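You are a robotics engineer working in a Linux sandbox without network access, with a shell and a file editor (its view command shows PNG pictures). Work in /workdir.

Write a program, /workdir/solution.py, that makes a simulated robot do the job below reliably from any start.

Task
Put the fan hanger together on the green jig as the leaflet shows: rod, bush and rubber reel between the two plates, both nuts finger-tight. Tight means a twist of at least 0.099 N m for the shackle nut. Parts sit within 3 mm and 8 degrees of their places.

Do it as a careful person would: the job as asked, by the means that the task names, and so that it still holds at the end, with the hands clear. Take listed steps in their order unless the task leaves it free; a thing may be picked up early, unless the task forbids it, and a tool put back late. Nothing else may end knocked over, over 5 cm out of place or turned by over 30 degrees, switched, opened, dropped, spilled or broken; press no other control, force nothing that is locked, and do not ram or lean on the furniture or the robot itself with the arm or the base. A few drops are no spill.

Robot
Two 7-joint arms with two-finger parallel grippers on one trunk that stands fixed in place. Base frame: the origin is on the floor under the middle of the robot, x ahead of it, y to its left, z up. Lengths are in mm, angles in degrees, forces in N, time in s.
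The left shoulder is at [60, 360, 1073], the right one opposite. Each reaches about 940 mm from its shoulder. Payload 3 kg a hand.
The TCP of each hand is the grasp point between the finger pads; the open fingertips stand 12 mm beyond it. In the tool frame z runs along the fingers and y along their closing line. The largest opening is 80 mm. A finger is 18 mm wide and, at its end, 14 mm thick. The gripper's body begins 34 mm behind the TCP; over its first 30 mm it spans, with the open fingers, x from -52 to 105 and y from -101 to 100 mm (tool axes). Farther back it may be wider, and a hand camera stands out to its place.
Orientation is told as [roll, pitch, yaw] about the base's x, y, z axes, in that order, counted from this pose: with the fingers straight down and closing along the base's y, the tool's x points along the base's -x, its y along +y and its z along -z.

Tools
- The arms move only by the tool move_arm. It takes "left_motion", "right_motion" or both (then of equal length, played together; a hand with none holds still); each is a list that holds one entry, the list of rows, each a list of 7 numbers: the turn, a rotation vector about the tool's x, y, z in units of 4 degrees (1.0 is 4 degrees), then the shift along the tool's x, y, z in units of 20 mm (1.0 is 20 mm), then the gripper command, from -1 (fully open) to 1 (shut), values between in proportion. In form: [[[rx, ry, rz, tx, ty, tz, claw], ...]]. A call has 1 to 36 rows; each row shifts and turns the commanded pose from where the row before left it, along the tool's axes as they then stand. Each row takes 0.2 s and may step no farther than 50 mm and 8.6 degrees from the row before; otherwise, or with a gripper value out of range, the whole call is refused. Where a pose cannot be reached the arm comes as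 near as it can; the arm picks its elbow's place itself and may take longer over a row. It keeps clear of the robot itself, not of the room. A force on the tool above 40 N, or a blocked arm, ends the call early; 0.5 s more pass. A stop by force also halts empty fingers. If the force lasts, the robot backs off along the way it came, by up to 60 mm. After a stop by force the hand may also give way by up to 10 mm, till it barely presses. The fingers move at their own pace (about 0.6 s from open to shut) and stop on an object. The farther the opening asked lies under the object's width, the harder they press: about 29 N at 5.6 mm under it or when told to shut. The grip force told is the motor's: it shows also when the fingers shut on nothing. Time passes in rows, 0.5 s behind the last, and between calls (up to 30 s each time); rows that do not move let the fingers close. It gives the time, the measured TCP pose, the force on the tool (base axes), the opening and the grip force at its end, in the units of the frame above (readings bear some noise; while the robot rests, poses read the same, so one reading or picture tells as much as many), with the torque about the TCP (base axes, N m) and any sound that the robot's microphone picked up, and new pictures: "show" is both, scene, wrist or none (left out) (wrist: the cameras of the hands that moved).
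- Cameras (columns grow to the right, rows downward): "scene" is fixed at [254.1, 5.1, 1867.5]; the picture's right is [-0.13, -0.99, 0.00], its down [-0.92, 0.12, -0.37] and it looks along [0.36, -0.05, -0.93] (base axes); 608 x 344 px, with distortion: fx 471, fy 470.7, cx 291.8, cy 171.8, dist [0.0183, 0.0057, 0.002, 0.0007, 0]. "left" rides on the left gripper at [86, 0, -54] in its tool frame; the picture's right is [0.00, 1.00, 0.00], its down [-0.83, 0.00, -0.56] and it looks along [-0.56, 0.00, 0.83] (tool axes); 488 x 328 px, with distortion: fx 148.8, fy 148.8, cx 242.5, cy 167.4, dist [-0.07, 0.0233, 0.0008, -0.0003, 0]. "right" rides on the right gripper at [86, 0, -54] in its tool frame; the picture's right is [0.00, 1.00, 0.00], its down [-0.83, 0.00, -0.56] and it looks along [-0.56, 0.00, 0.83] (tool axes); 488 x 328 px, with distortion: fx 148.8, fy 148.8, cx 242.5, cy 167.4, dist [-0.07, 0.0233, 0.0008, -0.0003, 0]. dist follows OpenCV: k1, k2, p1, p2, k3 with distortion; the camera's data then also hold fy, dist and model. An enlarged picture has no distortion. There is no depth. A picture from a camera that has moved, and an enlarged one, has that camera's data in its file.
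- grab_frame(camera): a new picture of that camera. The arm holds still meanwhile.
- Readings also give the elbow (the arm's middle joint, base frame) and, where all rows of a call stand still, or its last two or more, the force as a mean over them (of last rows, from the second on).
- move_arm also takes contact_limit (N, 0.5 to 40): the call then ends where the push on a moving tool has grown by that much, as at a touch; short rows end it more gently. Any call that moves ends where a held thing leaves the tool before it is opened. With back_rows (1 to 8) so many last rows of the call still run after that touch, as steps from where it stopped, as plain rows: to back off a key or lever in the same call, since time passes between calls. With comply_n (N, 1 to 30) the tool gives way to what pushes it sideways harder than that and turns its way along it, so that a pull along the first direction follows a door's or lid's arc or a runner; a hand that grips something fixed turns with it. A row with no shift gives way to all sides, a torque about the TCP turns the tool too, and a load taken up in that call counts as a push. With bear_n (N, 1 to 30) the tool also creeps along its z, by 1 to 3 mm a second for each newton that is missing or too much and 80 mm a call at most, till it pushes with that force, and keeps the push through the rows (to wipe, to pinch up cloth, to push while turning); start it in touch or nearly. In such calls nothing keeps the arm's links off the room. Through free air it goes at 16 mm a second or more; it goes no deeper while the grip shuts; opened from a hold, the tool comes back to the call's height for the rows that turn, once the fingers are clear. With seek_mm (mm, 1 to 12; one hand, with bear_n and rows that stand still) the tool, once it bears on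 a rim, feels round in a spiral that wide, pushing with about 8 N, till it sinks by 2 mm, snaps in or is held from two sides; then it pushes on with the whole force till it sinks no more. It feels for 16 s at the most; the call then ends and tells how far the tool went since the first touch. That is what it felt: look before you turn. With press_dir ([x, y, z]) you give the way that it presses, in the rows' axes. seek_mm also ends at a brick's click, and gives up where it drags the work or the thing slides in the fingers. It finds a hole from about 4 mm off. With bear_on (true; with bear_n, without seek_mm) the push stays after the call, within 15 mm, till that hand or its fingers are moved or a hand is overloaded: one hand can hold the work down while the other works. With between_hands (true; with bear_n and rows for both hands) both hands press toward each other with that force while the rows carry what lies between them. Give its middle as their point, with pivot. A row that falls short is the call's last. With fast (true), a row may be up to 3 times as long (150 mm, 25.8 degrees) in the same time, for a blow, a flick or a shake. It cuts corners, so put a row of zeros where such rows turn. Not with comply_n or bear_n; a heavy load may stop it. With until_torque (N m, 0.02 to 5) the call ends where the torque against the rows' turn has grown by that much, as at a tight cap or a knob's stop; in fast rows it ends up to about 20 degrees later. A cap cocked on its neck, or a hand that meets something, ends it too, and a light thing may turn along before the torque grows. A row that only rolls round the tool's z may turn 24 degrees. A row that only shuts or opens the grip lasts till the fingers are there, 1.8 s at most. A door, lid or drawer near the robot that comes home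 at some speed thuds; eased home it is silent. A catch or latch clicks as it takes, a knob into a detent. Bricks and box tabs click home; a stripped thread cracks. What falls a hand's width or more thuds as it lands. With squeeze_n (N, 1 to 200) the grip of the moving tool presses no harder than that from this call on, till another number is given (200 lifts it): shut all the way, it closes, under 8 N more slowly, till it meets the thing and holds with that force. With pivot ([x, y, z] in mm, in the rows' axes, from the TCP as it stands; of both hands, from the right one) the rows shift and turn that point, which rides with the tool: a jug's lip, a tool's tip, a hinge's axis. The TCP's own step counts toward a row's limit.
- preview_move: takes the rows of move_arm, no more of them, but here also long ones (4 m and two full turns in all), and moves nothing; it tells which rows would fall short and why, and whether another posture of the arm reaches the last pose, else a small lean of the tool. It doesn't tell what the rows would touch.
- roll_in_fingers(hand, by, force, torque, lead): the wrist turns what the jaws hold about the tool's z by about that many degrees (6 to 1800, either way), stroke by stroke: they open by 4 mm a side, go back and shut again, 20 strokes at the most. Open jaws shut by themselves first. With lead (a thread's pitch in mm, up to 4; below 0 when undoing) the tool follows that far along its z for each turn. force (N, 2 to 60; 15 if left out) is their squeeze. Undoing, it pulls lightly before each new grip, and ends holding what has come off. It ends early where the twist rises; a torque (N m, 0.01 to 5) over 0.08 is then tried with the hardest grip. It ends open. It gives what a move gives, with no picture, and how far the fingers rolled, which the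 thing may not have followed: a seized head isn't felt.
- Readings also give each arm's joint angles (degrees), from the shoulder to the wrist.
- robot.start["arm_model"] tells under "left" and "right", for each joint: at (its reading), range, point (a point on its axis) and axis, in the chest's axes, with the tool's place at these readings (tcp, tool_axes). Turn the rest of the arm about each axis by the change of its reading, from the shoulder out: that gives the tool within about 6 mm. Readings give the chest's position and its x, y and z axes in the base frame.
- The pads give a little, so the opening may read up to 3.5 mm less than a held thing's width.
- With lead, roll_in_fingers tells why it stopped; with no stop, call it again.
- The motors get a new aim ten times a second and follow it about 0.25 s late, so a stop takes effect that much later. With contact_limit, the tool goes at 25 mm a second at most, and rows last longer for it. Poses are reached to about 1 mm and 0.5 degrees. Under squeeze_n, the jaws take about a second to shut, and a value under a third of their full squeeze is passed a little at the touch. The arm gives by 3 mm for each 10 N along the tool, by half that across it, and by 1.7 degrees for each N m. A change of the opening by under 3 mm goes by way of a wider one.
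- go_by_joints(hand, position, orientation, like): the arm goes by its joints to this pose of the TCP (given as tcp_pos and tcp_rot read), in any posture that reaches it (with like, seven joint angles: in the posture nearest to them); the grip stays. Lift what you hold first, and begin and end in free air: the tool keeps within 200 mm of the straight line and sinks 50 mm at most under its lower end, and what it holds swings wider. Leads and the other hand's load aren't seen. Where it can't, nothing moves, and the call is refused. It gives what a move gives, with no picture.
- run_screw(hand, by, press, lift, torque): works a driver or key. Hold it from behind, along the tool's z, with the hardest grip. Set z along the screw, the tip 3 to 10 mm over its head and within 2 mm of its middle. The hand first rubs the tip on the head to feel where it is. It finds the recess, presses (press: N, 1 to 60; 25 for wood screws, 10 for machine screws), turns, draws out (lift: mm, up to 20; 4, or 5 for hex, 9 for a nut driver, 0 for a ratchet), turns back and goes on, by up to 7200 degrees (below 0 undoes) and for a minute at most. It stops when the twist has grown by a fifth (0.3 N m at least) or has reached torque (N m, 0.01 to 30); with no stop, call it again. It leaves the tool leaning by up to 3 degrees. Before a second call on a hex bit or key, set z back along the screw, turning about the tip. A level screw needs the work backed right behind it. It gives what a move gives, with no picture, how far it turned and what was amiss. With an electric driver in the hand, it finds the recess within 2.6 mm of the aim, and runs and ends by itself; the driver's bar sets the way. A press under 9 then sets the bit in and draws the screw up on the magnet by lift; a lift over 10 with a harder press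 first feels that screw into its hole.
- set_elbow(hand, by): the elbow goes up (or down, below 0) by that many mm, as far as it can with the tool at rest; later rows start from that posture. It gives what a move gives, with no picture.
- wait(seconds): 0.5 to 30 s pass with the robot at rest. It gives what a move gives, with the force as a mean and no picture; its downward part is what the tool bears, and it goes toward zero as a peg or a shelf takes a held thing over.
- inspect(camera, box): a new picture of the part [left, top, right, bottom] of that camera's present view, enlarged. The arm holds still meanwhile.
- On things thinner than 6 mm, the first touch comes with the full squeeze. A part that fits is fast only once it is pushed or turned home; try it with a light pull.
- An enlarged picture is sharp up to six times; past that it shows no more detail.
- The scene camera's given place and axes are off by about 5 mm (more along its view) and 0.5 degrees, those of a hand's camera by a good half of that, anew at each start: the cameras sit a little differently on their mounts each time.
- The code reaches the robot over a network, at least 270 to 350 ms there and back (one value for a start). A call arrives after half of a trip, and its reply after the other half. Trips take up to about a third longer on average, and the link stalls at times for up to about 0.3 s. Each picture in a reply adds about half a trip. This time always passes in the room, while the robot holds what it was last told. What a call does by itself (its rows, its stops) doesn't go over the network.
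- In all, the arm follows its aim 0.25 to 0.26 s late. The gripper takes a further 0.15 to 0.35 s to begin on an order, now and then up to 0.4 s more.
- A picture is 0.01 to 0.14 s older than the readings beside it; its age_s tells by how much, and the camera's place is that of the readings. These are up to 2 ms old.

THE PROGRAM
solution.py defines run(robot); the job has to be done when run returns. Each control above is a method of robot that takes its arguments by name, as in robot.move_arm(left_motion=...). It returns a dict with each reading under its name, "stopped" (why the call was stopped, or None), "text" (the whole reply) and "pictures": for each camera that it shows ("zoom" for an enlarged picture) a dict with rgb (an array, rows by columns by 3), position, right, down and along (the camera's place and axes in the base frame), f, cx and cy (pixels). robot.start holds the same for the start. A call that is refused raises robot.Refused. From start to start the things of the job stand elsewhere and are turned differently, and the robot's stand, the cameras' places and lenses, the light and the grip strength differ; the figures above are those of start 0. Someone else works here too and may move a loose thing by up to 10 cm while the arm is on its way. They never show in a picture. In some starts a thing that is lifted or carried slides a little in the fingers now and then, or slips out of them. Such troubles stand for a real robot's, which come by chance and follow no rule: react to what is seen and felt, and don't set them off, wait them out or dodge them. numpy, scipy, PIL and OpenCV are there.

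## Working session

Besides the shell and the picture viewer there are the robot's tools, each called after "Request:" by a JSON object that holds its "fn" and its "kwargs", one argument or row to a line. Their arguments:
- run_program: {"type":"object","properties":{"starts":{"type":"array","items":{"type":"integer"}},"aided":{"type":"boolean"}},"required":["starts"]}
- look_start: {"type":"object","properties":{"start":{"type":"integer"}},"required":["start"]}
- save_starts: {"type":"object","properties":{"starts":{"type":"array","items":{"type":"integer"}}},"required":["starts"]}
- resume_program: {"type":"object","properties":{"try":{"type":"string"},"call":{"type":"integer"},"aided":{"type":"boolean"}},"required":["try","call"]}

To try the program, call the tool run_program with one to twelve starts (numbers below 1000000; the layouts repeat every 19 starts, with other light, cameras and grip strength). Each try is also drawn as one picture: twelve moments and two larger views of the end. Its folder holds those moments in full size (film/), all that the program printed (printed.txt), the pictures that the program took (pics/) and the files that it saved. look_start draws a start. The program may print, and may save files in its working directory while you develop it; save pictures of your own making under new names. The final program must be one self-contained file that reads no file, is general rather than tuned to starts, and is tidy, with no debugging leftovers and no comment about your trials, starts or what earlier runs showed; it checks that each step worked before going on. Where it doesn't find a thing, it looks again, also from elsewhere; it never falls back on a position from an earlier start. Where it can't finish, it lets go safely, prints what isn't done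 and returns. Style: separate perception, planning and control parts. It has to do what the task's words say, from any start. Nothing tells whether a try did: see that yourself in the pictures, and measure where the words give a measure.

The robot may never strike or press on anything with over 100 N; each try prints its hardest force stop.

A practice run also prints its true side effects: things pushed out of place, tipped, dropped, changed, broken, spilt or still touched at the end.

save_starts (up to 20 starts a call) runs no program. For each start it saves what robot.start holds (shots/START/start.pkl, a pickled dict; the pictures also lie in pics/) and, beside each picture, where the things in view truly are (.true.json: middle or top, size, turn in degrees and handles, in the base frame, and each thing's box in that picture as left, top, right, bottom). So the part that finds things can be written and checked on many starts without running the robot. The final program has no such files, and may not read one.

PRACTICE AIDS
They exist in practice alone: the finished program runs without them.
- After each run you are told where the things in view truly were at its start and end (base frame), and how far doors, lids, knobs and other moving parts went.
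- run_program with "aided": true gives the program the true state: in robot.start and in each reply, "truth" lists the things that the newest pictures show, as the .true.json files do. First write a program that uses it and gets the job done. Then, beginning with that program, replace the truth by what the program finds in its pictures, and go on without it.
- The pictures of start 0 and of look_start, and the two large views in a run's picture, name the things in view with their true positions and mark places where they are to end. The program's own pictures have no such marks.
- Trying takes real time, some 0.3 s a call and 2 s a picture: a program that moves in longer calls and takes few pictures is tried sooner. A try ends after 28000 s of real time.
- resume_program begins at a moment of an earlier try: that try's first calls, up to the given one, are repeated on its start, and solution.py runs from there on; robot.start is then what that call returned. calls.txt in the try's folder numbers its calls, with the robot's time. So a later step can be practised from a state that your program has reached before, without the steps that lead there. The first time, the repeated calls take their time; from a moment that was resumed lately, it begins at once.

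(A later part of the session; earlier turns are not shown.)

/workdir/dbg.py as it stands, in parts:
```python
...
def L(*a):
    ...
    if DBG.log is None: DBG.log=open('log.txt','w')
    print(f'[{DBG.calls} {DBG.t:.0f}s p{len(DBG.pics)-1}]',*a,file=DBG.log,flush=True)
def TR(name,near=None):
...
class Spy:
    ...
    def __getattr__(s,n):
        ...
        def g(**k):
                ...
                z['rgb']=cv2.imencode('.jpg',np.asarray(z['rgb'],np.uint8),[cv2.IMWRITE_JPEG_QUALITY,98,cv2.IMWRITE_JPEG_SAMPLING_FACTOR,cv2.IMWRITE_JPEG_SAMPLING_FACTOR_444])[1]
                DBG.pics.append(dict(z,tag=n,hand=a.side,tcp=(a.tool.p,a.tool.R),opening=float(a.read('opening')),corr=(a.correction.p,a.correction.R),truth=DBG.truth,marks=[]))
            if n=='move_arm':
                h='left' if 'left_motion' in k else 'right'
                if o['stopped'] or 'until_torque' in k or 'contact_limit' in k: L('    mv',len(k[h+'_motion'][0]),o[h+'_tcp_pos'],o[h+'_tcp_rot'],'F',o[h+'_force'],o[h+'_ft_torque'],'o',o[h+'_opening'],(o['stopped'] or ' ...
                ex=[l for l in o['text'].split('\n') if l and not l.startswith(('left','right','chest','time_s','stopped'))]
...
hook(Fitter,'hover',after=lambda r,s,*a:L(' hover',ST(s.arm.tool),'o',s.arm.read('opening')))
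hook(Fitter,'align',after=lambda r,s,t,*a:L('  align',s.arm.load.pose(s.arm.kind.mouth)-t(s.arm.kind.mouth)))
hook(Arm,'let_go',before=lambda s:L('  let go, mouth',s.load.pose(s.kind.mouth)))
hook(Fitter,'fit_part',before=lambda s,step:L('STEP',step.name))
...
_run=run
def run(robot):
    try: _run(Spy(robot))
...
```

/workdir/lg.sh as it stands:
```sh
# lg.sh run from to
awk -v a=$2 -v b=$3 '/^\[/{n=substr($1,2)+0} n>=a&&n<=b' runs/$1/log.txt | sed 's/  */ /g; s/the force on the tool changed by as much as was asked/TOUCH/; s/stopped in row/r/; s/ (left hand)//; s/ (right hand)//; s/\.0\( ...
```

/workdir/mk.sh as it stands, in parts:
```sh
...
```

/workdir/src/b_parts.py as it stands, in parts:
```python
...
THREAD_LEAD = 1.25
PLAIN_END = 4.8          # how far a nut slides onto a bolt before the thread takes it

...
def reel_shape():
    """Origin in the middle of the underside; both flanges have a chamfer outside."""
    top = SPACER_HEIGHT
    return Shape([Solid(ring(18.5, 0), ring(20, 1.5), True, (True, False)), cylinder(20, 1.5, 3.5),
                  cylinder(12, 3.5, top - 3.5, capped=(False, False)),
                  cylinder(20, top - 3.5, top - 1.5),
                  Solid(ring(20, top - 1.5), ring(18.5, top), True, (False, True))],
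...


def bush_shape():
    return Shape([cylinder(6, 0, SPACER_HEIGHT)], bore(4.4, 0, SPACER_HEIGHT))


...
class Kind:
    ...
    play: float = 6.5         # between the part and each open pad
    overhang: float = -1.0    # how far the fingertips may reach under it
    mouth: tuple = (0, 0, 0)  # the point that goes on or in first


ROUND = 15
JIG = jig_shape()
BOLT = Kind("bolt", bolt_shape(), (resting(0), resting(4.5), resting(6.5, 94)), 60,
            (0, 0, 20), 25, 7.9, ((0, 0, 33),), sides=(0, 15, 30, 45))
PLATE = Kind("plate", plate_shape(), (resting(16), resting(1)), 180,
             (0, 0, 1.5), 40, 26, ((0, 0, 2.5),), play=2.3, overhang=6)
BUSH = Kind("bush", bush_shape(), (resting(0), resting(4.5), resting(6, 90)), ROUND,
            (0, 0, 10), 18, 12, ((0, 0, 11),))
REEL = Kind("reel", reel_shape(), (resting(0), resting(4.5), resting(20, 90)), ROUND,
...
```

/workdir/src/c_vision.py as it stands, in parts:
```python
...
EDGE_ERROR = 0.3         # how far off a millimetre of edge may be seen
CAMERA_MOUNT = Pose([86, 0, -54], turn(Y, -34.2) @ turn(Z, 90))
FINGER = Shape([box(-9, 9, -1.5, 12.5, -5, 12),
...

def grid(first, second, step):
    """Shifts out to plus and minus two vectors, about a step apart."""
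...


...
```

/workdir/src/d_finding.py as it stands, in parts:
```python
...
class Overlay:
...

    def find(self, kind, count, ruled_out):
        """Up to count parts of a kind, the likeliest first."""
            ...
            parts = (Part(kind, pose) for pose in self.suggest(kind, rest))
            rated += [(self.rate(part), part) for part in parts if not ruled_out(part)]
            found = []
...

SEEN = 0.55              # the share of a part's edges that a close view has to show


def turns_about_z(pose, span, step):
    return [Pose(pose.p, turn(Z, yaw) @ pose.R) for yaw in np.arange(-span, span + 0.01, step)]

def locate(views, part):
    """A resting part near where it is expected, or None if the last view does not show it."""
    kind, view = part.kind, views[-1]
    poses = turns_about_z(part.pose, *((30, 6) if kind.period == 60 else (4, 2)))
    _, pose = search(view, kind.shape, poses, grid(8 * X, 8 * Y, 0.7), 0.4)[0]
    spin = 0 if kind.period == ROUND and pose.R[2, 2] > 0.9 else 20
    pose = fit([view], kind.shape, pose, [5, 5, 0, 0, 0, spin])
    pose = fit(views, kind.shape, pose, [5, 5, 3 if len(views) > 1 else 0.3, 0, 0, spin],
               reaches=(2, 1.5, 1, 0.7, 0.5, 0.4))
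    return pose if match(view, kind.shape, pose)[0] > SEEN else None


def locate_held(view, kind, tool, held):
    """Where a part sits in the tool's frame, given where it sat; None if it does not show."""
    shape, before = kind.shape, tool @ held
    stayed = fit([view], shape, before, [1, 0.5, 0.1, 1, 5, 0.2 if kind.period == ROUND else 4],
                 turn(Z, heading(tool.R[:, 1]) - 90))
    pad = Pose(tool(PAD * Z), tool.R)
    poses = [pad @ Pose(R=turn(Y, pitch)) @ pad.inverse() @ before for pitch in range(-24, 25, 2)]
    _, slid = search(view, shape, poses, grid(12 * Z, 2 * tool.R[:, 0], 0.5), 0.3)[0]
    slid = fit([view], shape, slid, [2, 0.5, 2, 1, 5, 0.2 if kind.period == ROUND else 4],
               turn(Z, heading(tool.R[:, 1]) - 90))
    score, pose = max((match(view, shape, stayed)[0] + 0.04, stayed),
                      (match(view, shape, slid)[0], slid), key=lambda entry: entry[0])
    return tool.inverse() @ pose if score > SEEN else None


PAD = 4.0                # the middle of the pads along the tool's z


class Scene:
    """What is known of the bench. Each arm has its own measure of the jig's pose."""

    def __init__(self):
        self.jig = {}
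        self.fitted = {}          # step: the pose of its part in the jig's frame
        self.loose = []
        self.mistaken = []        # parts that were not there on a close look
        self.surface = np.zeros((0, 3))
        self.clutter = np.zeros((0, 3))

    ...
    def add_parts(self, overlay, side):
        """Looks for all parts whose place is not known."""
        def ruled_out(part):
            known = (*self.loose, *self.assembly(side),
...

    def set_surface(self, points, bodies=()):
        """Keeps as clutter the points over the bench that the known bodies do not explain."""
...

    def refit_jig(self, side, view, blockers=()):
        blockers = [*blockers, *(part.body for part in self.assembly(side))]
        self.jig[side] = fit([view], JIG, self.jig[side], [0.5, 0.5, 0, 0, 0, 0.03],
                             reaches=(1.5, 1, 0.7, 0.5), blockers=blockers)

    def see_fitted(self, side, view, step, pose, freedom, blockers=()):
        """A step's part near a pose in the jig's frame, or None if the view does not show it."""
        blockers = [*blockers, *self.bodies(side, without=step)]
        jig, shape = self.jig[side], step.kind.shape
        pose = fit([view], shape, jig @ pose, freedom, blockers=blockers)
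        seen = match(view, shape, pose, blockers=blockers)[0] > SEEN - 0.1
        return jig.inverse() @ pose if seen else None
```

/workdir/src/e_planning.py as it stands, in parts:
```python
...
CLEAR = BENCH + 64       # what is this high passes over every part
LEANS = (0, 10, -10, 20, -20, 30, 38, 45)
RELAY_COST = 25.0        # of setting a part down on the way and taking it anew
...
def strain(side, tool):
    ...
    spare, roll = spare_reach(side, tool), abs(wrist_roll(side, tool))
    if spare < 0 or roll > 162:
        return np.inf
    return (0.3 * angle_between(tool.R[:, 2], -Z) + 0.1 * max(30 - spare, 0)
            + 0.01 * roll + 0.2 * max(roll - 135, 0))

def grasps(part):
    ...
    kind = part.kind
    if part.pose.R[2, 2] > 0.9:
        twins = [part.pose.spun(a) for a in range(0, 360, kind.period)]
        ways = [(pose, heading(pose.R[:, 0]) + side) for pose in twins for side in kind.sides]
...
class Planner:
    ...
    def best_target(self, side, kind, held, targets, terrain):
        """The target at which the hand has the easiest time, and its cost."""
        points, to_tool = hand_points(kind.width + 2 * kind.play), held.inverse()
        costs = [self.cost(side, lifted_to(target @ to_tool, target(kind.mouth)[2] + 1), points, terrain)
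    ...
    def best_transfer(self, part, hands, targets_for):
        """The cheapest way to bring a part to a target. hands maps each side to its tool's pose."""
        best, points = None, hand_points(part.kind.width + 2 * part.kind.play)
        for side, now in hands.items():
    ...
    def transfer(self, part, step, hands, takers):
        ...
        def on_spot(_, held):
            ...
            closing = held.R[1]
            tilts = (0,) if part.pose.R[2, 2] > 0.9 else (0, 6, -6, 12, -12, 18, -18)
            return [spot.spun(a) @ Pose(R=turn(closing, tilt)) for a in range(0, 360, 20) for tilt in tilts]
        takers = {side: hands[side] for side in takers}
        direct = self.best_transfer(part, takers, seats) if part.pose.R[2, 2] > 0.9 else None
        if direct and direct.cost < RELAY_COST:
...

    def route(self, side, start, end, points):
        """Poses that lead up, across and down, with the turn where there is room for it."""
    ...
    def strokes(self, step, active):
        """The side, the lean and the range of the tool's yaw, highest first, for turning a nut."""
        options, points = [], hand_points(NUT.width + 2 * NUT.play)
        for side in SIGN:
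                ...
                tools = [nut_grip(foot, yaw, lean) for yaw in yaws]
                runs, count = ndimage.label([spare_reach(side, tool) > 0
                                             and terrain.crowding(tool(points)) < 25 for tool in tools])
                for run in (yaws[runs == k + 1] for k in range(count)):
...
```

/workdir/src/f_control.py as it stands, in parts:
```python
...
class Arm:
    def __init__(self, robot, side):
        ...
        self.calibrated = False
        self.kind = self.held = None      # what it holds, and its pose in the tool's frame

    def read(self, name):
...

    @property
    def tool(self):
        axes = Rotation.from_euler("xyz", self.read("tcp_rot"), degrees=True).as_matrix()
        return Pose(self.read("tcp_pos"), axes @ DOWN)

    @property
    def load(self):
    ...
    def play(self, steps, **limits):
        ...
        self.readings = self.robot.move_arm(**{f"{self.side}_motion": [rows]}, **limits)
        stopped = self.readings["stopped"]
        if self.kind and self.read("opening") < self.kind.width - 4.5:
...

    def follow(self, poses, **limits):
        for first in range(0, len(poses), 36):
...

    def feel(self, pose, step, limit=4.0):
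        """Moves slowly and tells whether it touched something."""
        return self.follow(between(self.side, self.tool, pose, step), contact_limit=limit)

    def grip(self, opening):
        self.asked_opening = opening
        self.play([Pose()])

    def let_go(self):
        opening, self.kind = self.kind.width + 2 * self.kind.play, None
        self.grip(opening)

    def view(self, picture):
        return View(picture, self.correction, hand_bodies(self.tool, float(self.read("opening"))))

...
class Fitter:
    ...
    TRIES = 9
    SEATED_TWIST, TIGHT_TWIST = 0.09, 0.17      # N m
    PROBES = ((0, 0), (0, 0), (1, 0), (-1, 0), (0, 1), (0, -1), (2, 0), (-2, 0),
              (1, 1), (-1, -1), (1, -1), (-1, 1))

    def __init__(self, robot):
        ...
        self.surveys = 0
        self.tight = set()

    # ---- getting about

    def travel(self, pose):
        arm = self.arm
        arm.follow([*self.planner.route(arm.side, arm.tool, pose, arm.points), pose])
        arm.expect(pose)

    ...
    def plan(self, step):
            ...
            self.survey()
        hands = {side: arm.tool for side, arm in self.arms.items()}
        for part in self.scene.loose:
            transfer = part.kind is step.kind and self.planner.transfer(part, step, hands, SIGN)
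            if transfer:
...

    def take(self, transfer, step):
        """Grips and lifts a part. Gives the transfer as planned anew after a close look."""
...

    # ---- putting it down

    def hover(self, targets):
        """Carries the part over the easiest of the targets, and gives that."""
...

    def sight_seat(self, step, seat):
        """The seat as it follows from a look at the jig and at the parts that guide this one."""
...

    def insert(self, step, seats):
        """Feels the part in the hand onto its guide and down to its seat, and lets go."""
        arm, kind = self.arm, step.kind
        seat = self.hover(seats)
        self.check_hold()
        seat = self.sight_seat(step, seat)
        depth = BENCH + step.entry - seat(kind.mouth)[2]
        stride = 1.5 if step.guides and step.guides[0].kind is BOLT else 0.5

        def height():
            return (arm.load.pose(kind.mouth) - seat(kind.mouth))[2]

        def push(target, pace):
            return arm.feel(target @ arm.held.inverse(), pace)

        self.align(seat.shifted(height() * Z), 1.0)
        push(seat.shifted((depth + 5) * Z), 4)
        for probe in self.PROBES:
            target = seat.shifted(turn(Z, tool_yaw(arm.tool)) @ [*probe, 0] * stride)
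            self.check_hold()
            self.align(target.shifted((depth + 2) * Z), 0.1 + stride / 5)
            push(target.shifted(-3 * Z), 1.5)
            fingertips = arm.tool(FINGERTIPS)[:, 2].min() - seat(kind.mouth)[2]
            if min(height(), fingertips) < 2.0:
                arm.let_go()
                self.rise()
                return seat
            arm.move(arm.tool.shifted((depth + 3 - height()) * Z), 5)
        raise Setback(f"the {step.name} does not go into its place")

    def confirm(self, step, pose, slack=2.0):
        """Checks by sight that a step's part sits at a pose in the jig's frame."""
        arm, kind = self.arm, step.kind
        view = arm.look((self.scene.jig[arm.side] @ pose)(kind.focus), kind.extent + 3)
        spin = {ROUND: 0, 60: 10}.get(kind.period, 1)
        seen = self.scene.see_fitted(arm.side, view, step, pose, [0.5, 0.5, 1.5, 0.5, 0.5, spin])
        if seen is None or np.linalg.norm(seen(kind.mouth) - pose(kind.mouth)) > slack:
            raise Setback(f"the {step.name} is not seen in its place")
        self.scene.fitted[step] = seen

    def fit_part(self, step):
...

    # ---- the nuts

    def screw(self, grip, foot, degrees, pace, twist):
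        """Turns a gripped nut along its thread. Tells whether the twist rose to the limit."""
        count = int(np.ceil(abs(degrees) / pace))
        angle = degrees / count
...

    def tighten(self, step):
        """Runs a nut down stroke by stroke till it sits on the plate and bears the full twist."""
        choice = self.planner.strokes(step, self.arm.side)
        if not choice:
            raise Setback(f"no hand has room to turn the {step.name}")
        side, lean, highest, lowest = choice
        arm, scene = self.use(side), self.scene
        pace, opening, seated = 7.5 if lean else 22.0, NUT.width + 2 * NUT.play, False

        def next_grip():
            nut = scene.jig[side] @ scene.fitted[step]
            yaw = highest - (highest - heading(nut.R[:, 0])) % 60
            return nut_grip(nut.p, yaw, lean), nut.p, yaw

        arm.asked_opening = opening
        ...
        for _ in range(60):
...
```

```bash
cd /workdir && grep "^  w \|^  q \|spin\|truth" runs/011_start0/printed.txt | tail -38 | sed 's/ F \[[^]]*\]//; s/stopped in row/r/; s/(left hand)//; s/the torque grew by the amount asked/TQ/; s/(\[650.0, 192.0, 804.0\], 98.0, 0, \[800.0, 809.0\]), //' | cut -c1-110; grep spin runs/010_start0/printed.txt | tail -2 | cut -c1-200
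```

```text
  spin 15.0 z=854.0 [740.1, 147.8, 854.0] [-0.4, 0.0, 179.1] [0.01, 0.0, 0.03] o 12.0 28.8  409.1 
  spin 17.2 z=853.1 [739.8, 147.8, 853.6] [-0.2, -0.1, 179.4] [-0.05, 0.09, 0.01] o 12.3 28.9  419.2 
  spin 9.0 z=852.3 [740.4, 147.9, 852.5] [0.0, 0.1, 12.2] [0.01, -0.02, 0.08] o 12.6 29.1 r 4 : TQ 427.8 
   truth [([740.0, 148.0, 844.0], 102.0, 1, [840.0, 849.0])]
   truth [([740.0, 148.0, 830.0], -97.0, 1, [807.0, 852.0]), ([740.0, 200.0, 830.0], -30.0, 0, [807.0, 852.0])
  w [740.4, 147.9, 852.5] [0.0, 0.0, 12.2] [0.06, 0.02, -0.02] o 12.6 28.8  429.5 
  q 0.08 [740.4, 147.9, 852.5] [0.0, 0.0, 11.3] [0.02, -0.04, 0.01] o 12.6 29.1 r 2 : TQ 430.7 
  w [740.4, 147.9, 852.5] [0.0, 0.0, 11.3] [-0.01, 0.01, -0.02] o 12.6 29.7  432.0 
  q 0.1 [740.4, 147.9, 852.5] [-0.1, 0.0, 6.0] [-0.02, 0.01, -0.04] o 12.6 28.9 r 3 : TQ 433.4 
  w [740.4, 147.9, 852.5] [-0.1, 0.0, 6.1] [-0.02, -0.01, -0.02] o 12.6 28.7  434.7 
  q 0.12 [740.3, 147.9, 852.5] [-0.2, 0.0, -2.1] [0.01, 0.03, -0.07] o 12.6 28.6 r 4 : TQ 436.6 
  w [740.3, 147.9, 852.5] [-0.2, 0.1, -2.0] [0.0, -0.05, -0.03] o 12.6 28.7  437.9 
  q 0.14 [740.3, 147.9, 852.4] [-0.2, 0.1, -9.1] [0.02, 0.02, -0.07] o 12.6 29.1 r 3 : TQ 439.6 
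  w [740.3, 147.9, 852.4] [-0.2, 0.1, -9.0] [0.02, 0.04, -0.01] o 12.6 29.0  440.9 
  q 0.16 [740.3, 148.0, 852.4] [-0.2, 0.1, -16.8] [0.0, 0.02, -0.06] o 12.6 28.8 r 4 : TQ 442.8 
   truth [([740.0, 148.0, 844.0], 73.0, 1, [840.0, 849.0])]
   truth [([740.0, 148.0, 830.0], -97.0, 0, [808.0, 852.0]), ([740.0, 200.0, 830.0], -30.0, 0, [807.0, 852.0])
  w [740.3, 148.0, 852.4] [-0.2, 0.1, -16.7] [0.01, -0.01, -0.04] o 12.6 28.8  444.5 
  q 0.18 [740.3, 148.0, 852.4] [-0.3, 0.1, -24.6] [-0.03, 0.01, -0.02] o 12.6 29.0 r 4 : TQ 446.4 
  w [740.3, 148.0, 852.4] [-0.3, 0.1, -24.5] [0.0, 0.0, -0.02] o 12.6 29.0  447.7 
  q 0.2 [740.3, 148.0, 852.4] [-0.3, 0.1, -30.0] [-0.01, 0.01, 0.04] o 12.6 28.8 r 3 : TQ 449.2 
  w [740.3, 148.0, 852.4] [-0.3, 0.1, -30.0] [0.02, -0.01, -0.02] o 12.6 29.3  450.5 
  q 0.24 [740.3, 147.9, 852.3] [-0.4, 0.1, -41.8] [-0.01, 0.01, -0.07] o 12.6 28.7 r 6 : TQ 453.2 
  w [740.3, 147.9, 852.3] [-0.4, 0.1, -41.7] [-0.01, -0.03, -0.01] o 12.6 28.9  454.5 
  q 0.28 [740.4, 148.1, 852.3] [-0.5, 0.1, -52.2] [-0.01, 0.03, 0.06] o 12.6 29.1 r 5 : TQ 457.0 
   truth [([740.0, 148.0, 844.0], 40.0, 1, [839.0, 849.0])]
   truth [([740.0, 148.0, 830.0], -98.0, 0, [808.0, 852.0]), ([740.0, 200.0, 830.0], -30.0, 0, [807.0, 852.0])
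  w [740.4, 148.1, 852.3] [-0.5, 0.1, -52.2] [-0.03, 0.0, 0.02] o 12.6 28.9  458.8 
  q 0.32 [740.1, 148.0, 852.4] [-0.4, -0.2, -81.9] [0.03, 0.01, 0.15] o 13.9 28.9  462.8 
  w [740.1, 147.9, 852.3] [-0.4, -0.1, -82.0] [0.04, 0.02, 0.1] o 13.9 29.5  464.1 
  q 0.4 [740.0, 147.9, 852.4] [-0.3, -0.4, -112.2] [0.02, 0.01, -0.06] o 13.0 28.9  466.9 
  w [740.0, 147.9, 852.4] [-0.3, -0.4, -112.1] [0.01, -0.01, -0.05] o 13.0 28.1  468.2 
  q 0.5 [740.5, 148.0, 852.4] [-0.2, -0.4, -142.0] [0.04, 0.01, 0.17] o 13.8 29.0  471.8 
   truth [([740.0, 148.0, 844.0], 26.0, 1, [839.0, 849.0])]
   truth [([740.0, 148.0, 830.0], -99.0, 0, [808.0, 852.0]), ([740.0, 200.0, 830.0], -30.0, 0, [807.0, 852.0])
   truth [([740.0, 148.0, 844.0], 26.0, 1, [840.0, 849.0])]
   truth [([740.0, 175.0, 838.0], -90.0, 1, [836.0, 840.0]), ([741.0, 173.0, 814.0], -91.0, 0, [813.0, 816.0])
   truth [([740.0, 148.0, 830.0], -99.0, 0, [808.0, 852.0]), ([740.0, 200.0, 830.0], -30.0, 0, [807.0, 852.0])
  spin 10.6 z=852.9 [740.1, 147.8, 852.5] [0.2, 0.0, 179.5] F [-0.9, -0.1, 2.3] [-0.04, 0.0, -0.04] o 12.2 29.0  417.6 
  spin 8.7 z=852.0 [739.8, 147.9, 853.0] [-0.1, -0.2, 14.5] F [0.3, -2.2, -0.8] [-0.01, -0.02, 0.11] o 12.5 29.2 stopped in row 4 (left hand): the torque grew by the amount asked 426.1 
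```

```bash
cd /workdir && cp -r src old/src_014 && cat > ed.py <<'E'
def rep(path,*pairs):
    s=open('/workdir/'+path).read()
    for a,b in zip(pairs[::2],pairs[1::2]):
        assert s.count(a)==1,(s.count(a),a)
        s=s.replace(a,b)
    open('/workdir/'+path,'w').write(s)
def span(path,a,b,new):
    s=open('/workdir/'+path).read(); assert s.count(a)==1,(s.count(a),a); i=s.index(a); j=s.index(b,i) if b else len(s)
    open('/workdir/'+path,'w').write(s[:i]+new+s[j:])
E
python3 - <<'E'
from ed import *
rep('src/b_parts.py',
'''    return Shape([cylinder(6, 0, SPACER_HEIGHT)], bore(4.4, 0, SPACER_HEIGHT))''',
'''    top = SPACER_HEIGHT
    return Shape([Solid(ring(5.5, 0), ring(6, 0.5), True, (True, False)),
                  cylinder(6, 0.5, top - 0.5, capped=(True, False)),
                  Solid(ring(6, top - 0.5), ring(5.5, top), True, (False, True))], bore(4.8, 0, top))''',
'''    overhang: float = -1.0    # how far the fingertips may reach under it
''','''    overhang: float = -1.0    # how far the fingertips may reach under it
    settles: float = 28.0     # the tilt from which it safely falls back on its foot
''',
'''((0, 0, 33),), sides=(0, 15, 30, 45))''','''((0, 0, 33), (0, 0, 36.5)), sides=(0, 15, 30, 45), settles=8)''',
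'play=2.3, overhang=6','play=1.8, overhang=6',
'''(0, 0, 10), 18, 12, ((0, 0, 11),))''','''(0, 0, 10), 18, 12, ((0, 0, 11), (0, 0, 15)), settles=16)''',
'''PLAIN_END = 4.8 ''','''PAD = 4.0                # the middle of the finger pads along the tool's z
PLAIN_END = 4.8 ''')
rep('src/c_vision.py',
'''CAMERA_MOUNT =''','''SEEN = 0.5               # the share of a part's edges that a close view has to show
CAMERA_MOUNT =''',
'''def grid(first''','''def evidence(view, shape, pose, blockers=()):
    """The length of the edges that match beyond chance; it compares unlike poses fairly."""
    length = view.outline(shape, pose, blockers)[3].sum()
    return length * (match(view, shape, pose, blockers=blockers)[0] - 0.3)


def grid(first''')
span('src/d_finding.py','SEEN = 0.55','def turns_about_z','')
span('src/d_finding.py','def locate(views','class Scene:','''def locate(views, part):
    """A resting part near where it is expected, or None if the last view does not show it.

    The first view, from above, gives its place; a second one, from aside, its height.
    """
    kind, view = part.kind, views[-1]
    spin = 0 if kind.period == ROUND and part.upright else 20
    if len(views) == 1:
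        poses = turns_about_z(part.pose, *((30, 6) if kind.period == 60 else (6, 2)))
        shifts, rise = grid(9 * X, 9 * Y, 0.7), 0.3
    else:
        poses, rise = [part.pose], 3
        shifts = grid(9 * unit(views[0].camera.p - part.middle), 2 * view.camera.R[:, 0], 0.5)
    _, pose = search(view, kind.shape, poses, shifts, 0.4)[0]
    pose = fit(views, kind.shape, pose, [5, 5, rise, 0, 0, spin])
    alone = fit([view], kind.shape, pose, [1, 1, 0, 0, 0, 0], reaches=(1, 0.5))
    return pose if match(view, kind.shape, alone)[0] > SEEN else None


def locate_held(view, kind, tool, gripped, blockers=()):
    """Where a part sits in the tool's frame, given how it was gripped; None if it does not show.

    It may have slid up or down between the pads, and turned about their closing line.
    """
    shape, before = kind.shape, tool @ gripped
    axes = turn(Z, heading(tool.R[:, 1]) - 90)
    freedom = [0.15, 0.5, 0.5, 1, 2, 0.2 if kind.period == ROUND else 4]
    pad = Pose(tool(PAD * Z), tool.R)
    poses = [pad @ Pose(R=turn(Y, pitch)) @ pad.inverse() @ before for pitch in range(-24, 25, 2)]
    guesses = [(1.0, before)]
    for trust, aside in ((0.92, 0), (0.75, 4)):
        found = search(view, shape, poses, grid(12 * Z, aside * axes[:, 0], 0.5), 0.3, blockers)
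        guesses += [(trust - 0.006 * angle_between(pose.R[:, 2], before.R[:, 2]), pose)
                    for _, pose in found[:2]]
    fits = [(trust, fit([view], shape, pose, freedom, axes, blockers=blockers))
            for trust, pose in guesses]
    _, pose = max(fits, key=lambda entry: entry[0] * evidence(view, shape, entry[1], blockers))
    return tool.inverse() @ pose if match(view, shape, pose, blockers=blockers)[0] > SEEN else None


''')
rep('src/b_parts.py','''    @property
    def foot(self):''','''    @property
    def upright(self):
        return self.pose.R[2, 2] > 0.8

    @property
    def foot(self):''')
span('src/d_finding.py','    def find(self, kind, count','def turns_about_z','''    def find(self, kind, count, doubt):
        """Up to count parts of a kind, the likeliest first; doubt(part) lowers a part's rating."""
        least = 0.38 if kind is BOLT else 0.6
        rated, found = [], []
        for rest in kind.rests:
            parts = (Part(kind, pose) for pose in self.suggest(kind, rest))
            rated += [(self.rate(part) - doubt(part), part) for part in parts if doubt(part) < 1]
            found = []
            for score, part in sorted(rated, key=lambda entry: -entry[0]):
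                if score > least and not any(other.covers(part.middle, 5) for _, other in found):
                    found.append((score, part))
            if sum(score > 0.68 for score, _ in found) >= count:
                break
        return [part for _, part in found[:count]]


''')
span('src/d_finding.py','        def ruled_out(part):','    def set_surface','''        def doubt(part):
            taken = any(other.covers(part.middle, 4) for other in self.loose + self.assembly(side))
            return taken + 0.12 * sum(other.kind is part.kind and other.upright == part.upright
                                      and flat_distance(other.middle, part.middle) < 6
                                      for other in self.mistaken)

        for kind in KINDS:
            if self.missing(kind) > 0:
                self.loose = overlay.find(kind, self.missing(kind), doubt) + self.loose

''')
span('src/d_finding.py','    def refit_jig',None,'''    def refit_jig(self, side, view, blockers=()):
        blockers = [*blockers, *(part.body for part in self.assembly(side))]
        self.jig[side] = fit([view], JIG, self.jig[side], [0.7, 0.7, 0, 0, 0, 0.03],
                             reaches=(2.2, 1.5, 1, 0.7, 0.5), blockers=blockers)

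    def see_fitted(self, side, view, step, pose, freedom, blockers=()):
        """A step's part near a pose in the jig's frame, or None if the view does not show it."""
        blockers = [*blockers, *self.bodies(side, without=step)]
        jig, shape = self.jig[side], step.kind.shape
        _, nearby = search(view, shape, [jig @ pose], grid(2 * X, 2 * Y, 0.4), 0.3, blockers)[0]
        fits = [fit([view], shape, jig @ pose, freedom, blockers=blockers, start=start)
                for start in (None, nearby)]
        scores = [match(view, shape, pose, blockers=blockers)[0] for pose in fits]
        best = fits[int(scores[1] > scores[0] + 0.05)]
        return jig.inverse() @ best if max(scores) > SEEN - 0.08 else None
''')

rep('src/e_planning.py',
'LEANS = (0, 10, -10, 20, -20, 30, 38, 45)','LEANS = (0, 10, -10, 20, -20, -23, 30, 38, 45)',
'''    if spare < 0 or roll > 162:
        return np.inf
    return (0.3 * angle_between(tool.R[:, 2], -Z) + 0.1 * max(30 - spare, 0)
            + 0.01 * roll + 0.2 * max(roll - 135, 0))''',
'''    if spare < -5 or roll > 164:
        return np.inf
    return (0.3 * angle_between(tool.R[:, 2], -Z) + 0.1 * max(30 - spare, 0) + 2 * max(8 - spare, 0)
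            + 0.01 * roll + 0.2 * max(roll - 135, 0) + 3 * max(roll - 156, 0))''',
'''    if part.pose.R[2, 2] > 0.9:
        twins''','''    if part.upright:
        twins''',
'''            tilts = (0,) if part.pose.R[2, 2] > 0.9 else (0, 6, -6, 12, -12, 18, -18)''',
'''            tilts = [0] if part.upright else np.linspace(-1, 1, 7) * part.kind.settles''',
'''seats) if part.pose.R[2, 2] > 0.9 else None''','''seats) if part.upright else None''',
'''    def route(self, side''','''    def lookout(self, transfer):
        """A pose over a grasp, drawn back till the camera is over the part if there is room."""
        side, part, tool = transfer.side, transfer.part, transfer.tool
        points, terrain = hand_points(part.kind.opening), self.terrain(side)
        tool = lifted_to(tool.shifted(50 * Z), CLEAR, points)
        back = (part.pose(part.kind.focus) - tool(CAMERA_MOUNT.p)) * [1, 1, 0]
        share = min((0.85, 0.6, 0.3, 0), key=lambda share:
                    self.cost(side, tool.shifted(share * back), points, terrain) - 15 * share)
        return tool.shifted(share * back)

    def route(self, side''',
'hand_points(kind.width + 2 * kind.play)','hand_points(kind.opening)',
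'hand_points(part.kind.width + 2 * part.kind.play)','hand_points(part.kind.opening)',
'hand_points(NUT.width + 2 * NUT.play)','hand_points(NUT.opening)',
'''[spare_reach(side, tool) > 0
''','''[spare_reach(side, tool) > 3
''')
rep('src/b_parts.py','''    mouth: tuple = (0, 0, 0)  # the point that goes on or in first
''','''    mouth: tuple = (0, 0, 0)  # the point that goes on or in first

    @property
    def opening(self):
        return self.width + 2 * self.play
''')

F='src/f_control.py'
rep(F,'''        self.kind = self.held = None      # what it holds, and its pose in the tool's frame
''','''        self.kind = None                  # what it holds
        self.gripped = self.held = None   # its pose in the tool's frame, at first and now
''')
span(F,'''        stopped = self.readings["stopped"]''','    def follow','''        stopped = self.readings["stopped"] or ""
        slipped = "left the tool" in stopped
        if self.kind and (slipped or self.read("opening") < self.kind.width - 4.5):
            name = self.kind.name
            self.let_go()
            raise Setback(f"the {name} is not in the fingers")
        if stopped and not slipped and "asked" not in stopped:
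            raise Setback(stopped)
        return "asked" in stopped

''')
span(F,'    def feel(self','    def view(self','''    def feel(self, pose, step, limit=4.0):
        """Moves slowly, exactly and yielding sideways. Tells whether it touched something."""
        poses = [*between(self.side, self.tool, pose, step), pose]
        return self.follow(poses[:-1], contact_limit=limit, comply_n=4)

    def grip(self, opening):
        self.asked_opening = opening
        self.play([Pose()])

    def let_go(self):
        opening, self.kind = self.kind.opening, None
        self.grip(opening)

''')
rep(F,'''        poses = [*between(self.side, self.tool, pose, step), pose]
        return self.follow(poses[:-1], contact_limit=limit, comply_n=4)''','''        return self.follow(between(self.side, self.tool, pose, step), contact_limit=limit, comply_n=4)''',
'''    SEATED_TWIST, TIGHT_TWIST = 0.09, 0.17 ''','''    SEATED_TWIST, TIGHT_TWIST = 0.09, 0.18 ''',
'''    PROBES = ((0, 0), (0, 0), (1, 0), (-1, 0), (0, 1), (0, -1), (2, 0), (-2, 0),
              (1, 1), (-1, -1), (1, -1), (-1, 1))''','''    PROBES = ((0, 0), (1, 0), (-1, 0), (0, 1), (0, -1), (1, 1), (-1, -1), (1, -1), (-1, 1),
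              (2, 0), (-2, 0), (0, 2), (0, -2))''',
'''        self.tight = set()
''','''        self.tight = set()
        self.sought = None        # the part being fetched, as it lay
''')
span(F,'    def take(self','    # ---- putting it down','''    def approach(self, transfer, step):
        """Measures a part from close by. Gives the transfer as planned anew from there."""
        arm, part, views = self.use(transfer.side), transfer.part, []
        arm.asked_opening = part.kind.opening
        part.pose = transfer.tool @ transfer.held
        try:
            self.travel(self.planner.lookout(transfer))
            self.sight(part, views)
            transfer = self.planner.transfer(part, step, self.hands, [arm.side]) or transfer
            part.pose = transfer.tool @ transfer.held
            self.travel(lifted_to(transfer.tool.shifted(30 * Z), CLEAR, arm.points))
            if arm.feel(transfer.tool.shifted(16 * Z), 5, 5.0):
                raise Setback(f"the hand met something over the {part.kind.name}")
            self.sight(part, views)
        finally:
            self.planner.shunned.append((arm.side, transfer.tool))
        return transfer

    def take(self, transfer):
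        """Feels the open fingers down beside a part, grips it and lifts it."""
        arm, part, kind = self.arm, transfer.part, transfer.part.kind
        tool = part.pose @ transfer.held.inverse()
        for aside in (0, 0.45, -0.45):
            target = tool @ Pose(aside * kind.play * Y)
            arm.feel(target.shifted((arm.tool.p[2] + 1.5 - target.p[2]) * Z), 2.5, 10.0)
            if not arm.feel(target, 2.5, 5.0) or arm.tool.p[2] < tool.p[2] + 2.5:
                break
        if arm.tool(FINGERTIPS)[:, 2].min() > part.pose(kind.holds[0])[2] - 1.5:
            raise Setback(f"the fingers met something beside the {kind.name}")
        self.scene.loose.remove(part)
        arm.kind, arm.held = kind, transfer.held
        arm.grip(0.0)
        held = arm.tool.inverse() @ part.pose
        arm.gripped = arm.held = held.shifted(-held(kind.holds[0])[1] * Y)
        self.planner.shunned.pop()
        self.rise()

    def check_hold(self, blockers=()):
        """Measures how the part sits in the fingers, and tells whether it shows there."""
        arm = self.arm
        view = arm.look(arm.load.pose(arm.kind.focus), arm.kind.extent)
        held = locate_held(view, arm.kind, arm.tool, arm.gripped, blockers)
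        arm.held = held or arm.held
        return held is not None

''')
rep(F,'''    # ---- getting about
''','''    # ---- getting about

    @property
    def hands(self):
        return {side: arm.tool for side, arm in self.arms.items()}
''','''        hands = {side: arm.tool for side, arm in self.arms.items()}
        for part''','''        for part''','transfer(part, step, hands, SIGN)','transfer(part, step, self.hands, SIGN)')
span(F,'    def hover(self','    def sight_seat','''    def easiest(self, targets):
        arm = self.arm
        cost, target = self.planner.best_target(arm.side, arm.kind, arm.held, targets,
                                                self.planner.terrain(arm.side))
        if cost == np.inf:
            raise Setback(f"the {arm.kind.name} cannot be put there as it is held")
        return target

    def hover(self, targets):
        """Carries the part over the easiest of the targets, and gives that."""
        arm, target = self.arm, self.easiest(targets)
        self.travel(lifted_to(target @ arm.held.inverse(), CLEAR + 3, arm.points))
        return target

    def set_down(self, targets):
        """Lowers the part in the hand till it touches, and lets go."""
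        arm, target = self.arm, self.hover(targets)
        self.check_hold()
        tool = target @ arm.held.inverse()
        if not arm.feel(tool.shifted(10 * Z), 4):
            arm.feel(tool.shifted(-4 * Z), 1.2, 3.0)
        part = Part(arm.kind, target)
        if part.upright:
            axis = target.R[:, 2]
            part.pose = Pose(target.p, turn(unit(np.cross(axis, Z)), angle_between(axis, Z)) @ target.R)
        self.scene.loose.insert(0, part)
        self.sought = None
        arm.let_go()
        self.rise()

    def put_aside(self):
        """Empties the hand: where its part came from, or else on a free spot."""
        arm = self.arm
        try:
            targets = [self.easiest([self.sought.pose])]
        except Setback:
            lowest = self.sought.foot - self.sought.pose.p[2]
            spot = self.planner.free_spot(arm.load, arm.tool.p) - lowest * Z
            targets = turns_about_z(Pose(spot, self.sought.pose.R), 180, 20)
        self.rise()
        self.set_down(targets)

''')
span(F,'    def insert(self','    # ---- the nuts','''    def insert(self, step, seats):
        """Feels the part in the hand onto its guide and down to its seat, and lets go."""
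        arm, kind = self.arm, step.kind
        seat = self.hover(seats)
        if not self.check_hold():
            raise Setback(f"the {kind.name} does not sit in the fingers as it should")
        seat = self.sight_seat(step, seat)
        depth = BENCH + step.entry - seat(kind.mouth)[2]
        stride = 1.4 if step.guides else 0.55

        def height():
            return (arm.load.pose(kind.mouth) - seat(kind.mouth))[2]

        def bring(target, level, pace, limit=4.0):
            return arm.feel(target.shifted(level * Z) @ arm.held.inverse(), pace, limit)

        bring(seat, depth + 5, 4)
        for probe in self.PROBES:
            target = seat.shifted(turn(Z, tool_yaw(arm.tool)) @ [*probe, 0] * stride)
            bring(target, depth + 2, 1.5, 10.0)
            touched = bring(target, -5, 1.5)
            self.check_hold(self.scene.bodies(arm.side))
            fingertips = arm.tool(FINGERTIPS)[:, 2].min() - seat(kind.mouth)[2]
            if touched and min(height(), fingertips) < 2.0:
                arm.let_go()
                self.rise()
                return seat
            arm.feel(arm.tool.shifted((depth + 2 - height()) * Z), 4, 20.0)
        raise Setback(f"the {step.name} does not go into its place")

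    def sits(self, step, pose):
        """Tells by sight whether a step's part sits at a pose in the jig's frame."""
        arm, kind = self.arm, step.kind
        view = arm.look((self.scene.jig[arm.side] @ pose)(kind.focus), kind.extent + 3)
        spin = {ROUND: 0, 60: 10}.get(kind.period, 1)
        seen = self.scene.see_fitted(arm.side, view, step, pose, [0.5, 0.5, 1.5, 0.5, 0.5, spin])
        if seen is None or np.linalg.norm(seen(kind.mouth) - pose(kind.mouth)) > 2.5:
            return False
        self.scene.fitted[step] = seen
        return True

    def confirm(self, step, pose):
        """Makes sure that a step's part sits in its place, if need be from other sides."""
        arm, rolls = self.arm, [0, 70, -70]
        while not self.sits(step, pose):
            if not rolls:
                raise Setback(f"the {step.name} is not seen in its place")
            point = (self.scene.jig[arm.side] @ pose)(step.kind.focus)
            self.travel(upright_tool(arm.side, point + 70 * Z, rolls.pop(0)))

    def fit_part(self, step):
        for _ in range(4):
            transfer = self.plan(step)
            self.sought = transfer.part
            transfer = self.approach(transfer, step)
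            self.take(transfer)
            if transfer.direct:
                seat = self.insert(step, transfer.targets)
                self.confirm(step, self.scene.jig[self.arm.side].inverse() @ seat)
                self.sought = None
                return
            self.set_down(transfer.targets)
        raise Setback(f"there is no way to bring the {step.kind.name} to its place")

    def recover(self):
        """After a setback: empties the hand, and looks for a part that has gone astray."""
        arm = self.arm
        if arm.kind:
            self.put_aside()
        elif arm.asked_opening == 0:
            arm.grip(NUT.opening)
        self.rise()
        if self.sought:
            self.scene.loose = [part for part in self.scene.loose if part is not self.sought]
            self.sought = None
            self.look_around(arm.tool(CAMERA_MOUNT.p / 2))

''')
span(F,'    def tighten(self','def run(robot)','''    def tighten(self, step):
        """Runs a nut down stroke by stroke till it sits on the plate and bears the full twist."""
        choice = self.planner.strokes(step, self.arm.side)
        if not choice:
            self.survey()
            raise Setback(f"no hand has room to turn the {step.name}")
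        side, lean, highest, lowest = choice
        arm, scene = self.use(side), self.scene
        pace, seated = 7.5 if lean else 22.0, step in self.tight

        def next_grip():
            nut = scene.jig[side] @ scene.fitted[step]
            yaw = highest - (highest - heading(nut.R[:, 0])) % 60
            return nut_grip(nut.p, yaw, lean), nut.p, yaw

        def watch_nut():
            if not any(self.sits(step, scene.fitted[step].spun(a)) for a in (0, 20, -20)):
                raise Setback(f"the {step.name} is not seen on its bolt")

        arm.asked_opening = NUT.opening
        self.travel(lifted_to(next_grip()[0], CLEAR))
        scene.refit_jig(side, arm.look(scene.jig[side]([step.place[0], 0, 20]), 45))
        for _ in range(60):
            watch_nut()
            grip, foot, yaw = next_grip()
            if arm.feel(grip, 4, 8.0) and arm.tool.p[2] > grip.p[2] + 3:
                raise Setback(f"the fingers met something beside the {step.name}")
            arm.grip(0.0)
            if abs(arm.read("opening") - NUT.width) > 2.5:
                raise Setback(f"the fingers missed the {step.name}")
            room = yaw - lowest
            if seated:
                stopped = self.screw(grip, foot, min(room, 90), 2.5, self.TIGHT_TWIST)
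            else:
                stopped = self.screw(grip, foot, room, pace, self.SEATED_TWIST)
            turned = (yaw - tool_yaw(arm.tool) + 20) % 360 - 20
            arm.grip(NUT.opening)
            sunk = turned / 360 * THREAD_LEAD
            scene.fitted[step] = scene.fitted[step].spun(-turned).shifted(-sunk * Z)
            if seated and stopped:
                break
            seated = stopped
            self.screw(grip, foot, yaw - turned - next_grip()[2], pace, None)
        else:
            raise Setback(f"the {step.name} does not get tight")
        watch_nut()
        self.rise()
        if scene.fitted[step].p[2] > NUT_SEAT + 1.5:
            raise Setback(f"the {step.name} binds before it reaches the plate")
        self.tight.add(step)

    # ---- the whole job

    def persist(self, action, *arguments):
        for attempt in itertools.count(1):
            try:
                if attempt > 1:
                    self.recover()
                return action(*arguments)
            except (Setback, self.robot.Refused) as setback:
                if attempt == self.TRIES:
                    raise
                print(f"Trying again: {setback}")

    def assemble(self):
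        """Follows the leaflet; at the end the first nut is tried again, as the plate may settle."""
        self.persist(self.use, "left")
        self.persist(self.survey)
        for step in STEPS:
            self.persist(self.fit_part, step)
            if step.kind is NUT:
                self.persist(self.tighten, step)
        self.persist(self.tighten, STEPS[-2])

    def withdraw(self):
        """Leaves the work with empty hands."""
        if not self.arm.kind:
            self.sought = None
        self.recover()
        self.park()


''')
rep(F,'''        count = int(np.ceil(abs(degrees) / pace))''','''        count = int(abs(degrees) / pace) + 1''',
'''    for stage in (fitter.assemble, fitter.withdraw):
        try:
            stage()''','''    for stage in (fitter.assemble, lambda: fitter.persist(fitter.withdraw)):
        try:
            stage()''')
rep('dbg.py',"""hook(Fitter,'align',after=lambda r,s,t,*a:L('  align',s.arm.load.pose(s.arm.kind.mouth)-t(s.arm.kind.mouth)))
""","""hook(Arm,'feel',after=lambda r,s,t,*a:L('    feel',ST(s.tool),'err',(s.tool.p-t.p).round(1),'F',s.read('force'),'TOUCH' if r else ''))
def _g0(s,o): DBG.p=s.tool.p
hook(Arm,'grip',before=_g0,after=lambda r,s,o:L('    grip',o,s.read('opening'),s.read('finger_force'),'jump',s.tool.p-DBG.p,'F',s.read('force')))
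hook(Arm,'expect',before=lambda s,p:np.linalg.norm(s.tool.p-p.p)+angle_between(s.tool.R[:,1],p.R[:,1])>4 and L('  SHORT',s.side,ST(s.tool),'want',ST(p),spare_reach(s.side,p),wrist_roll(s.side,p),s.read('joint angles')))
Fitter.TRIES=4
""","if o['stopped'] or 'until_torque' in k or 'contact_limit' in k:","if (o['stopped'] and 'as much as was asked' not in o['stopped']) or 'until_torque' in k:",
"marks=[]))","marks=[],state={s:(j.p,j.R) for s,j in DBG.fitter.scene.jig.items()},fitted={s.name:(j.p,j.R) for s,j in DBG.fitter.scene.fitted.items()}))",
"{DBG.t:.0f}s p","{DBG.t:.0f}s p")
E
sh mk.sh dbg.py && cat t15.py | cut -c1-200
```

```text
from lib import *
L=pickle.load(open('layouts.pkl','rb'))
def scene_of(s):
    sc=Scene(); J=np.r_[JJ[s],800.]; sc.jig={h:Pose(J,turn(Z,-90)) for h in SIGN}
    for x in L[s]:
        k=KN.get(x['name'].split()[-1])
        if k:
            R=turn(Z,x['yaw'])@turn(X,x['tilt']); c=(k.shape.low+k.shape.high)/2; P=Pose(x['centre']-R@c,R)
            if not x['tilt']: P.p[2]=k.rests[0].p[2]+(4.5 if x['centre'][2]==827 else 0)
            sc.loose.append(Part(k,P))
    G=lattice(-215,300,-560,560,1,1,6)
    def disc(c,r,h): G[np.hypot(*(G[:,:2]-c).T)<r+8,2]=h
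    disc((205,-213),86,105); disc((165,-68),14,55); disc((213,177),84,34); disc((208,360),78,75); disc((210,20),50,45)
    q=Pose([68,-562,0],turn(Z,-14)).inverse()(G); m=(abs(q[:,1])<218)&(abs(q[:,0])<100); G[m,2]=275*(1-abs(q[m,0])/100)
    G+=J; T=Terrain(G,sc.bodies('left')+[p.body for p in sc.loose]); G[:,2]=T.highest_within(8)[T.cells(G)]
    sc.set_surface(G,sc.bodies('left')+[p.body for p in sc.loose]); return sc
if __name__=='__main__':
  for s in map(int,sys.argv[1:]):
    sc=scene_of(s); pl=Planner(sc); t=time.time(); out=[]; cur='right'; J=sc.jig['left']
    for st in STEPS:
        for it in range(3):
            hands={h:Pose(J.p+80*Z if h==cur else [390,480*SIGN[h],1100],DOWN) for h in SIGN}
            part=next((p for p in sc.loose if p.kind is st.kind),None)
            if part is None: break
            tr=pl.transfer(part,st,hands,SIGN)
            if tr is None: out.append(st.kind.name+' NONE'); break
            sc.loose.remove(part); cur=tr.side
            c,g=pl.best_target(tr.side,st.kind,tr.held,tr.targets,pl.terrain(tr.side)); ln=lambda p:round(np.degrees(np.arcsin(p.R[2,0])))
            out.append(f"{st.kind.name}:{tr.side[0].upper()}{ln(tr.tool) or ''}({tr.cost:.0f})"+('' if tr.direct else f'>{(g.p-J.p)[:2].astype(int)}{ln(g@tr.held.inverse())}/{angle_between(g.R[:,2],Z)
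            if tr.direct: break
            sc.loose.insert(0,Part(st.kind,Pose(g.p)))
        sc.fitted[st]=Pose(st.place)
        if st.kind is NUT: k=pl.strokes(st,cur); out.append(f'[{k[0][0]} {k[1]} {k[2]-k[3]:.0f}]' if k else 'NOSTROKE')
    print(s,f'{time.time()-t:.0f}s',*out)
```

```bash
cd /workdir && python3 t15.py 7 4 0 | cut -c1-260; cat > t17.py <<'E'
from lib import *
# in-hand fit on saved pictures: prior = first prior of each carry
def tr(z,k,pose):
    m=Part(k,pose).middle; t=[x for x in things(z) if x['name'].endswith(k.name)]
    if not t: return ''
    t=min(t,key=lambda x:np.linalg.norm(x['centre']-m)); return f"{(t['centre']-m).round(1)} tilt {t['tilt']}/{angle_between(pose.R[:,2],Z):.0f}"
for r in sys.argv[1:]:
    o=load(r); g=None; n=0
    for i,z in enumerate(o):
        if not z['marks']: continue
        k=KN[z['marks'][0][0]]
        if z['opening']>k.width+2: 
            if z['opening']>k.opening-1 and abs(z['opening']-k.opening)<2: g=None
            continue
        tool=Pose(*z['tcp']); h=tool.inverse()@Pose(*z['marks'][0][1:])
        if np.linalg.norm(h(k.holds[0]))>16: continue
        if g is None or g[0] is not k: g=(k,h); n=0
        n+=1
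        if n>2: continue
        v=mkview(z); t=time.time(); res=locate_held(v,k,tool,g[1]); A=turn(Z,tool_yaw(tool)).T@tool.R
        if res is None: print(r,i,k.name,'NONE'); continue
        d=A@(res(k.mouth)-g[1](k.mouth)); a=A@turn_vector(res.R@g[1].R.T)
        if np.linalg.norm(d)>1 or np.linalg.norm(a)>2: print(r[-2:],i,k.name,d.round(1),a.round(1),match(v,k.shape,tool@res),tr(z,k,tool@res),f'{time.time()-t:.1f}s')
E
python3 t17.py 014_start0 014_start2 014_start7 014_start9 | sed 's/  */ /g'
```

```text
7 7s bolt:R-20(64)>[-78  -6]66/8 bolt:R(2) bolt:L(4) plate:L(21) bush:R(17) reel:R45(63) rod:L(8) plate:L(10) nut:L(9) [l 0 300] nut:L(9) [l 0 300]
4 4s bolt:L-23(25) bolt:R(9) plate:L-20(44) bush:R-10(31) reel:R-10(16) rod:R(8) plate:R-20(23) nut:R-10(16) [r -10 130] nut:R(11) [r 0 300]
0 3s bolt:L(5) bolt:L(3) plate:L(21) bush:L(15) reel:L45(75) rod:L(3) plate:L(10) nut:L(9) [l 0 300] nut:L(9) [l 0 300]
t0 100 bush [ 3. -0.3 4.2] [ 0.4 -12. -0.1] [0.87] [-0.3 -0. -2.1] tilt 0/12 0.1s
t0 101 bush [0.5 0.2 3.4] [ 0.4 -1.9 -0. ] [0.85] [-0.7 0.4 -0.8] tilt 9/7 0.2s
t2 35 bolt [ 0.1 -0.3 0.2] [-0.1 -0.2 2.4] [0.69] [-0.5 0.1 -0. ] tilt 1/0 0.2s
t2 50 bush [ 0.4 -0. -2.5] [ 0.1 -1.4 -0. ] [0.81] [0. 0.2 5.4] tilt 0/1 0.1s
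t7 36 bolt [-1.1 0.4 1. ] [-0.1 -0.6 -0.1] [0.75] [-0.7 -0.1 -0.3] tilt 0/1 0.3s
t7 56 bolt [-0. -0. -2.8] [0. 0.4 0.3] [0.72] [-0.2 2.8 -0.2] tilt 94/94 0.2s
t7 120 nut [0. 0.3 0.2] [-0.1 -1.2 2. ] [0.8] [-0.2 -0.3 0.3] tilt 0/1 0.2s
t7 138 nut [-0. 0. 0.1] [ 0.1 -0.8 -2.8] [0.72] [-0.1 -0.1 0.5] tilt 2/1 0.2s
t7 171 nut [0. 0.4 0.7] [-0.2 -1.1 2.2] [0.81] [0.1 0.6 1. ] tilt 0/1 0.2s
t7 188 nut [0. 0.4 0.5] [-0.1 -1. 2. ] [0.83] [0.2 0.1 0. ] tilt 0/1 0.2s
t7 205 nut [0. 0.3 0.4] [-0.1 -1.4 2.1] [0.83] [0.5 0.6 0.4] tilt 0/1 0.2s
t7 206 nut [0. 0.1 0.4] [ 0.1 -1.1 2.3] [0.63] [0.1 0. 0.7] tilt 2/1 0.2s
t7 222 nut [0. 0.3 0.3] [-0.1 -1.4 2. ] [0.83] [0.3 0.4 1. ] tilt 0/1 0.2s
t9 74 bush [0.5 0.3 1.4] [-0.4 -1.6 0. ] [0.96] [-0.4 -0.1 0.6] tilt 1/2 0.2s
t9 75 bush [0.5 0.3 1.5] [-0.1 -1.5 -0. ] [0.73] [-0.4 0.2 1.1] tilt 2/1 0.2s
t9 101 reel [0.1 0.8 0.8] [-0.4 -0.3 0. ] [0.62] [-1. -0.6 -0.1] tilt 0/0 0.5s
t9 137 nut [0. 0.1 0.1] [0.1 0.1 2.5] [0.76] [ 0.7 0.1 -0.2] tilt 0/0 0.3s
t9 182 nut [ 0. -0.3 0.2] [ 0.1 -0.4 -2.2] [0.79] [-0.7 0.2 0.3] tilt 0/0 0.3s
```

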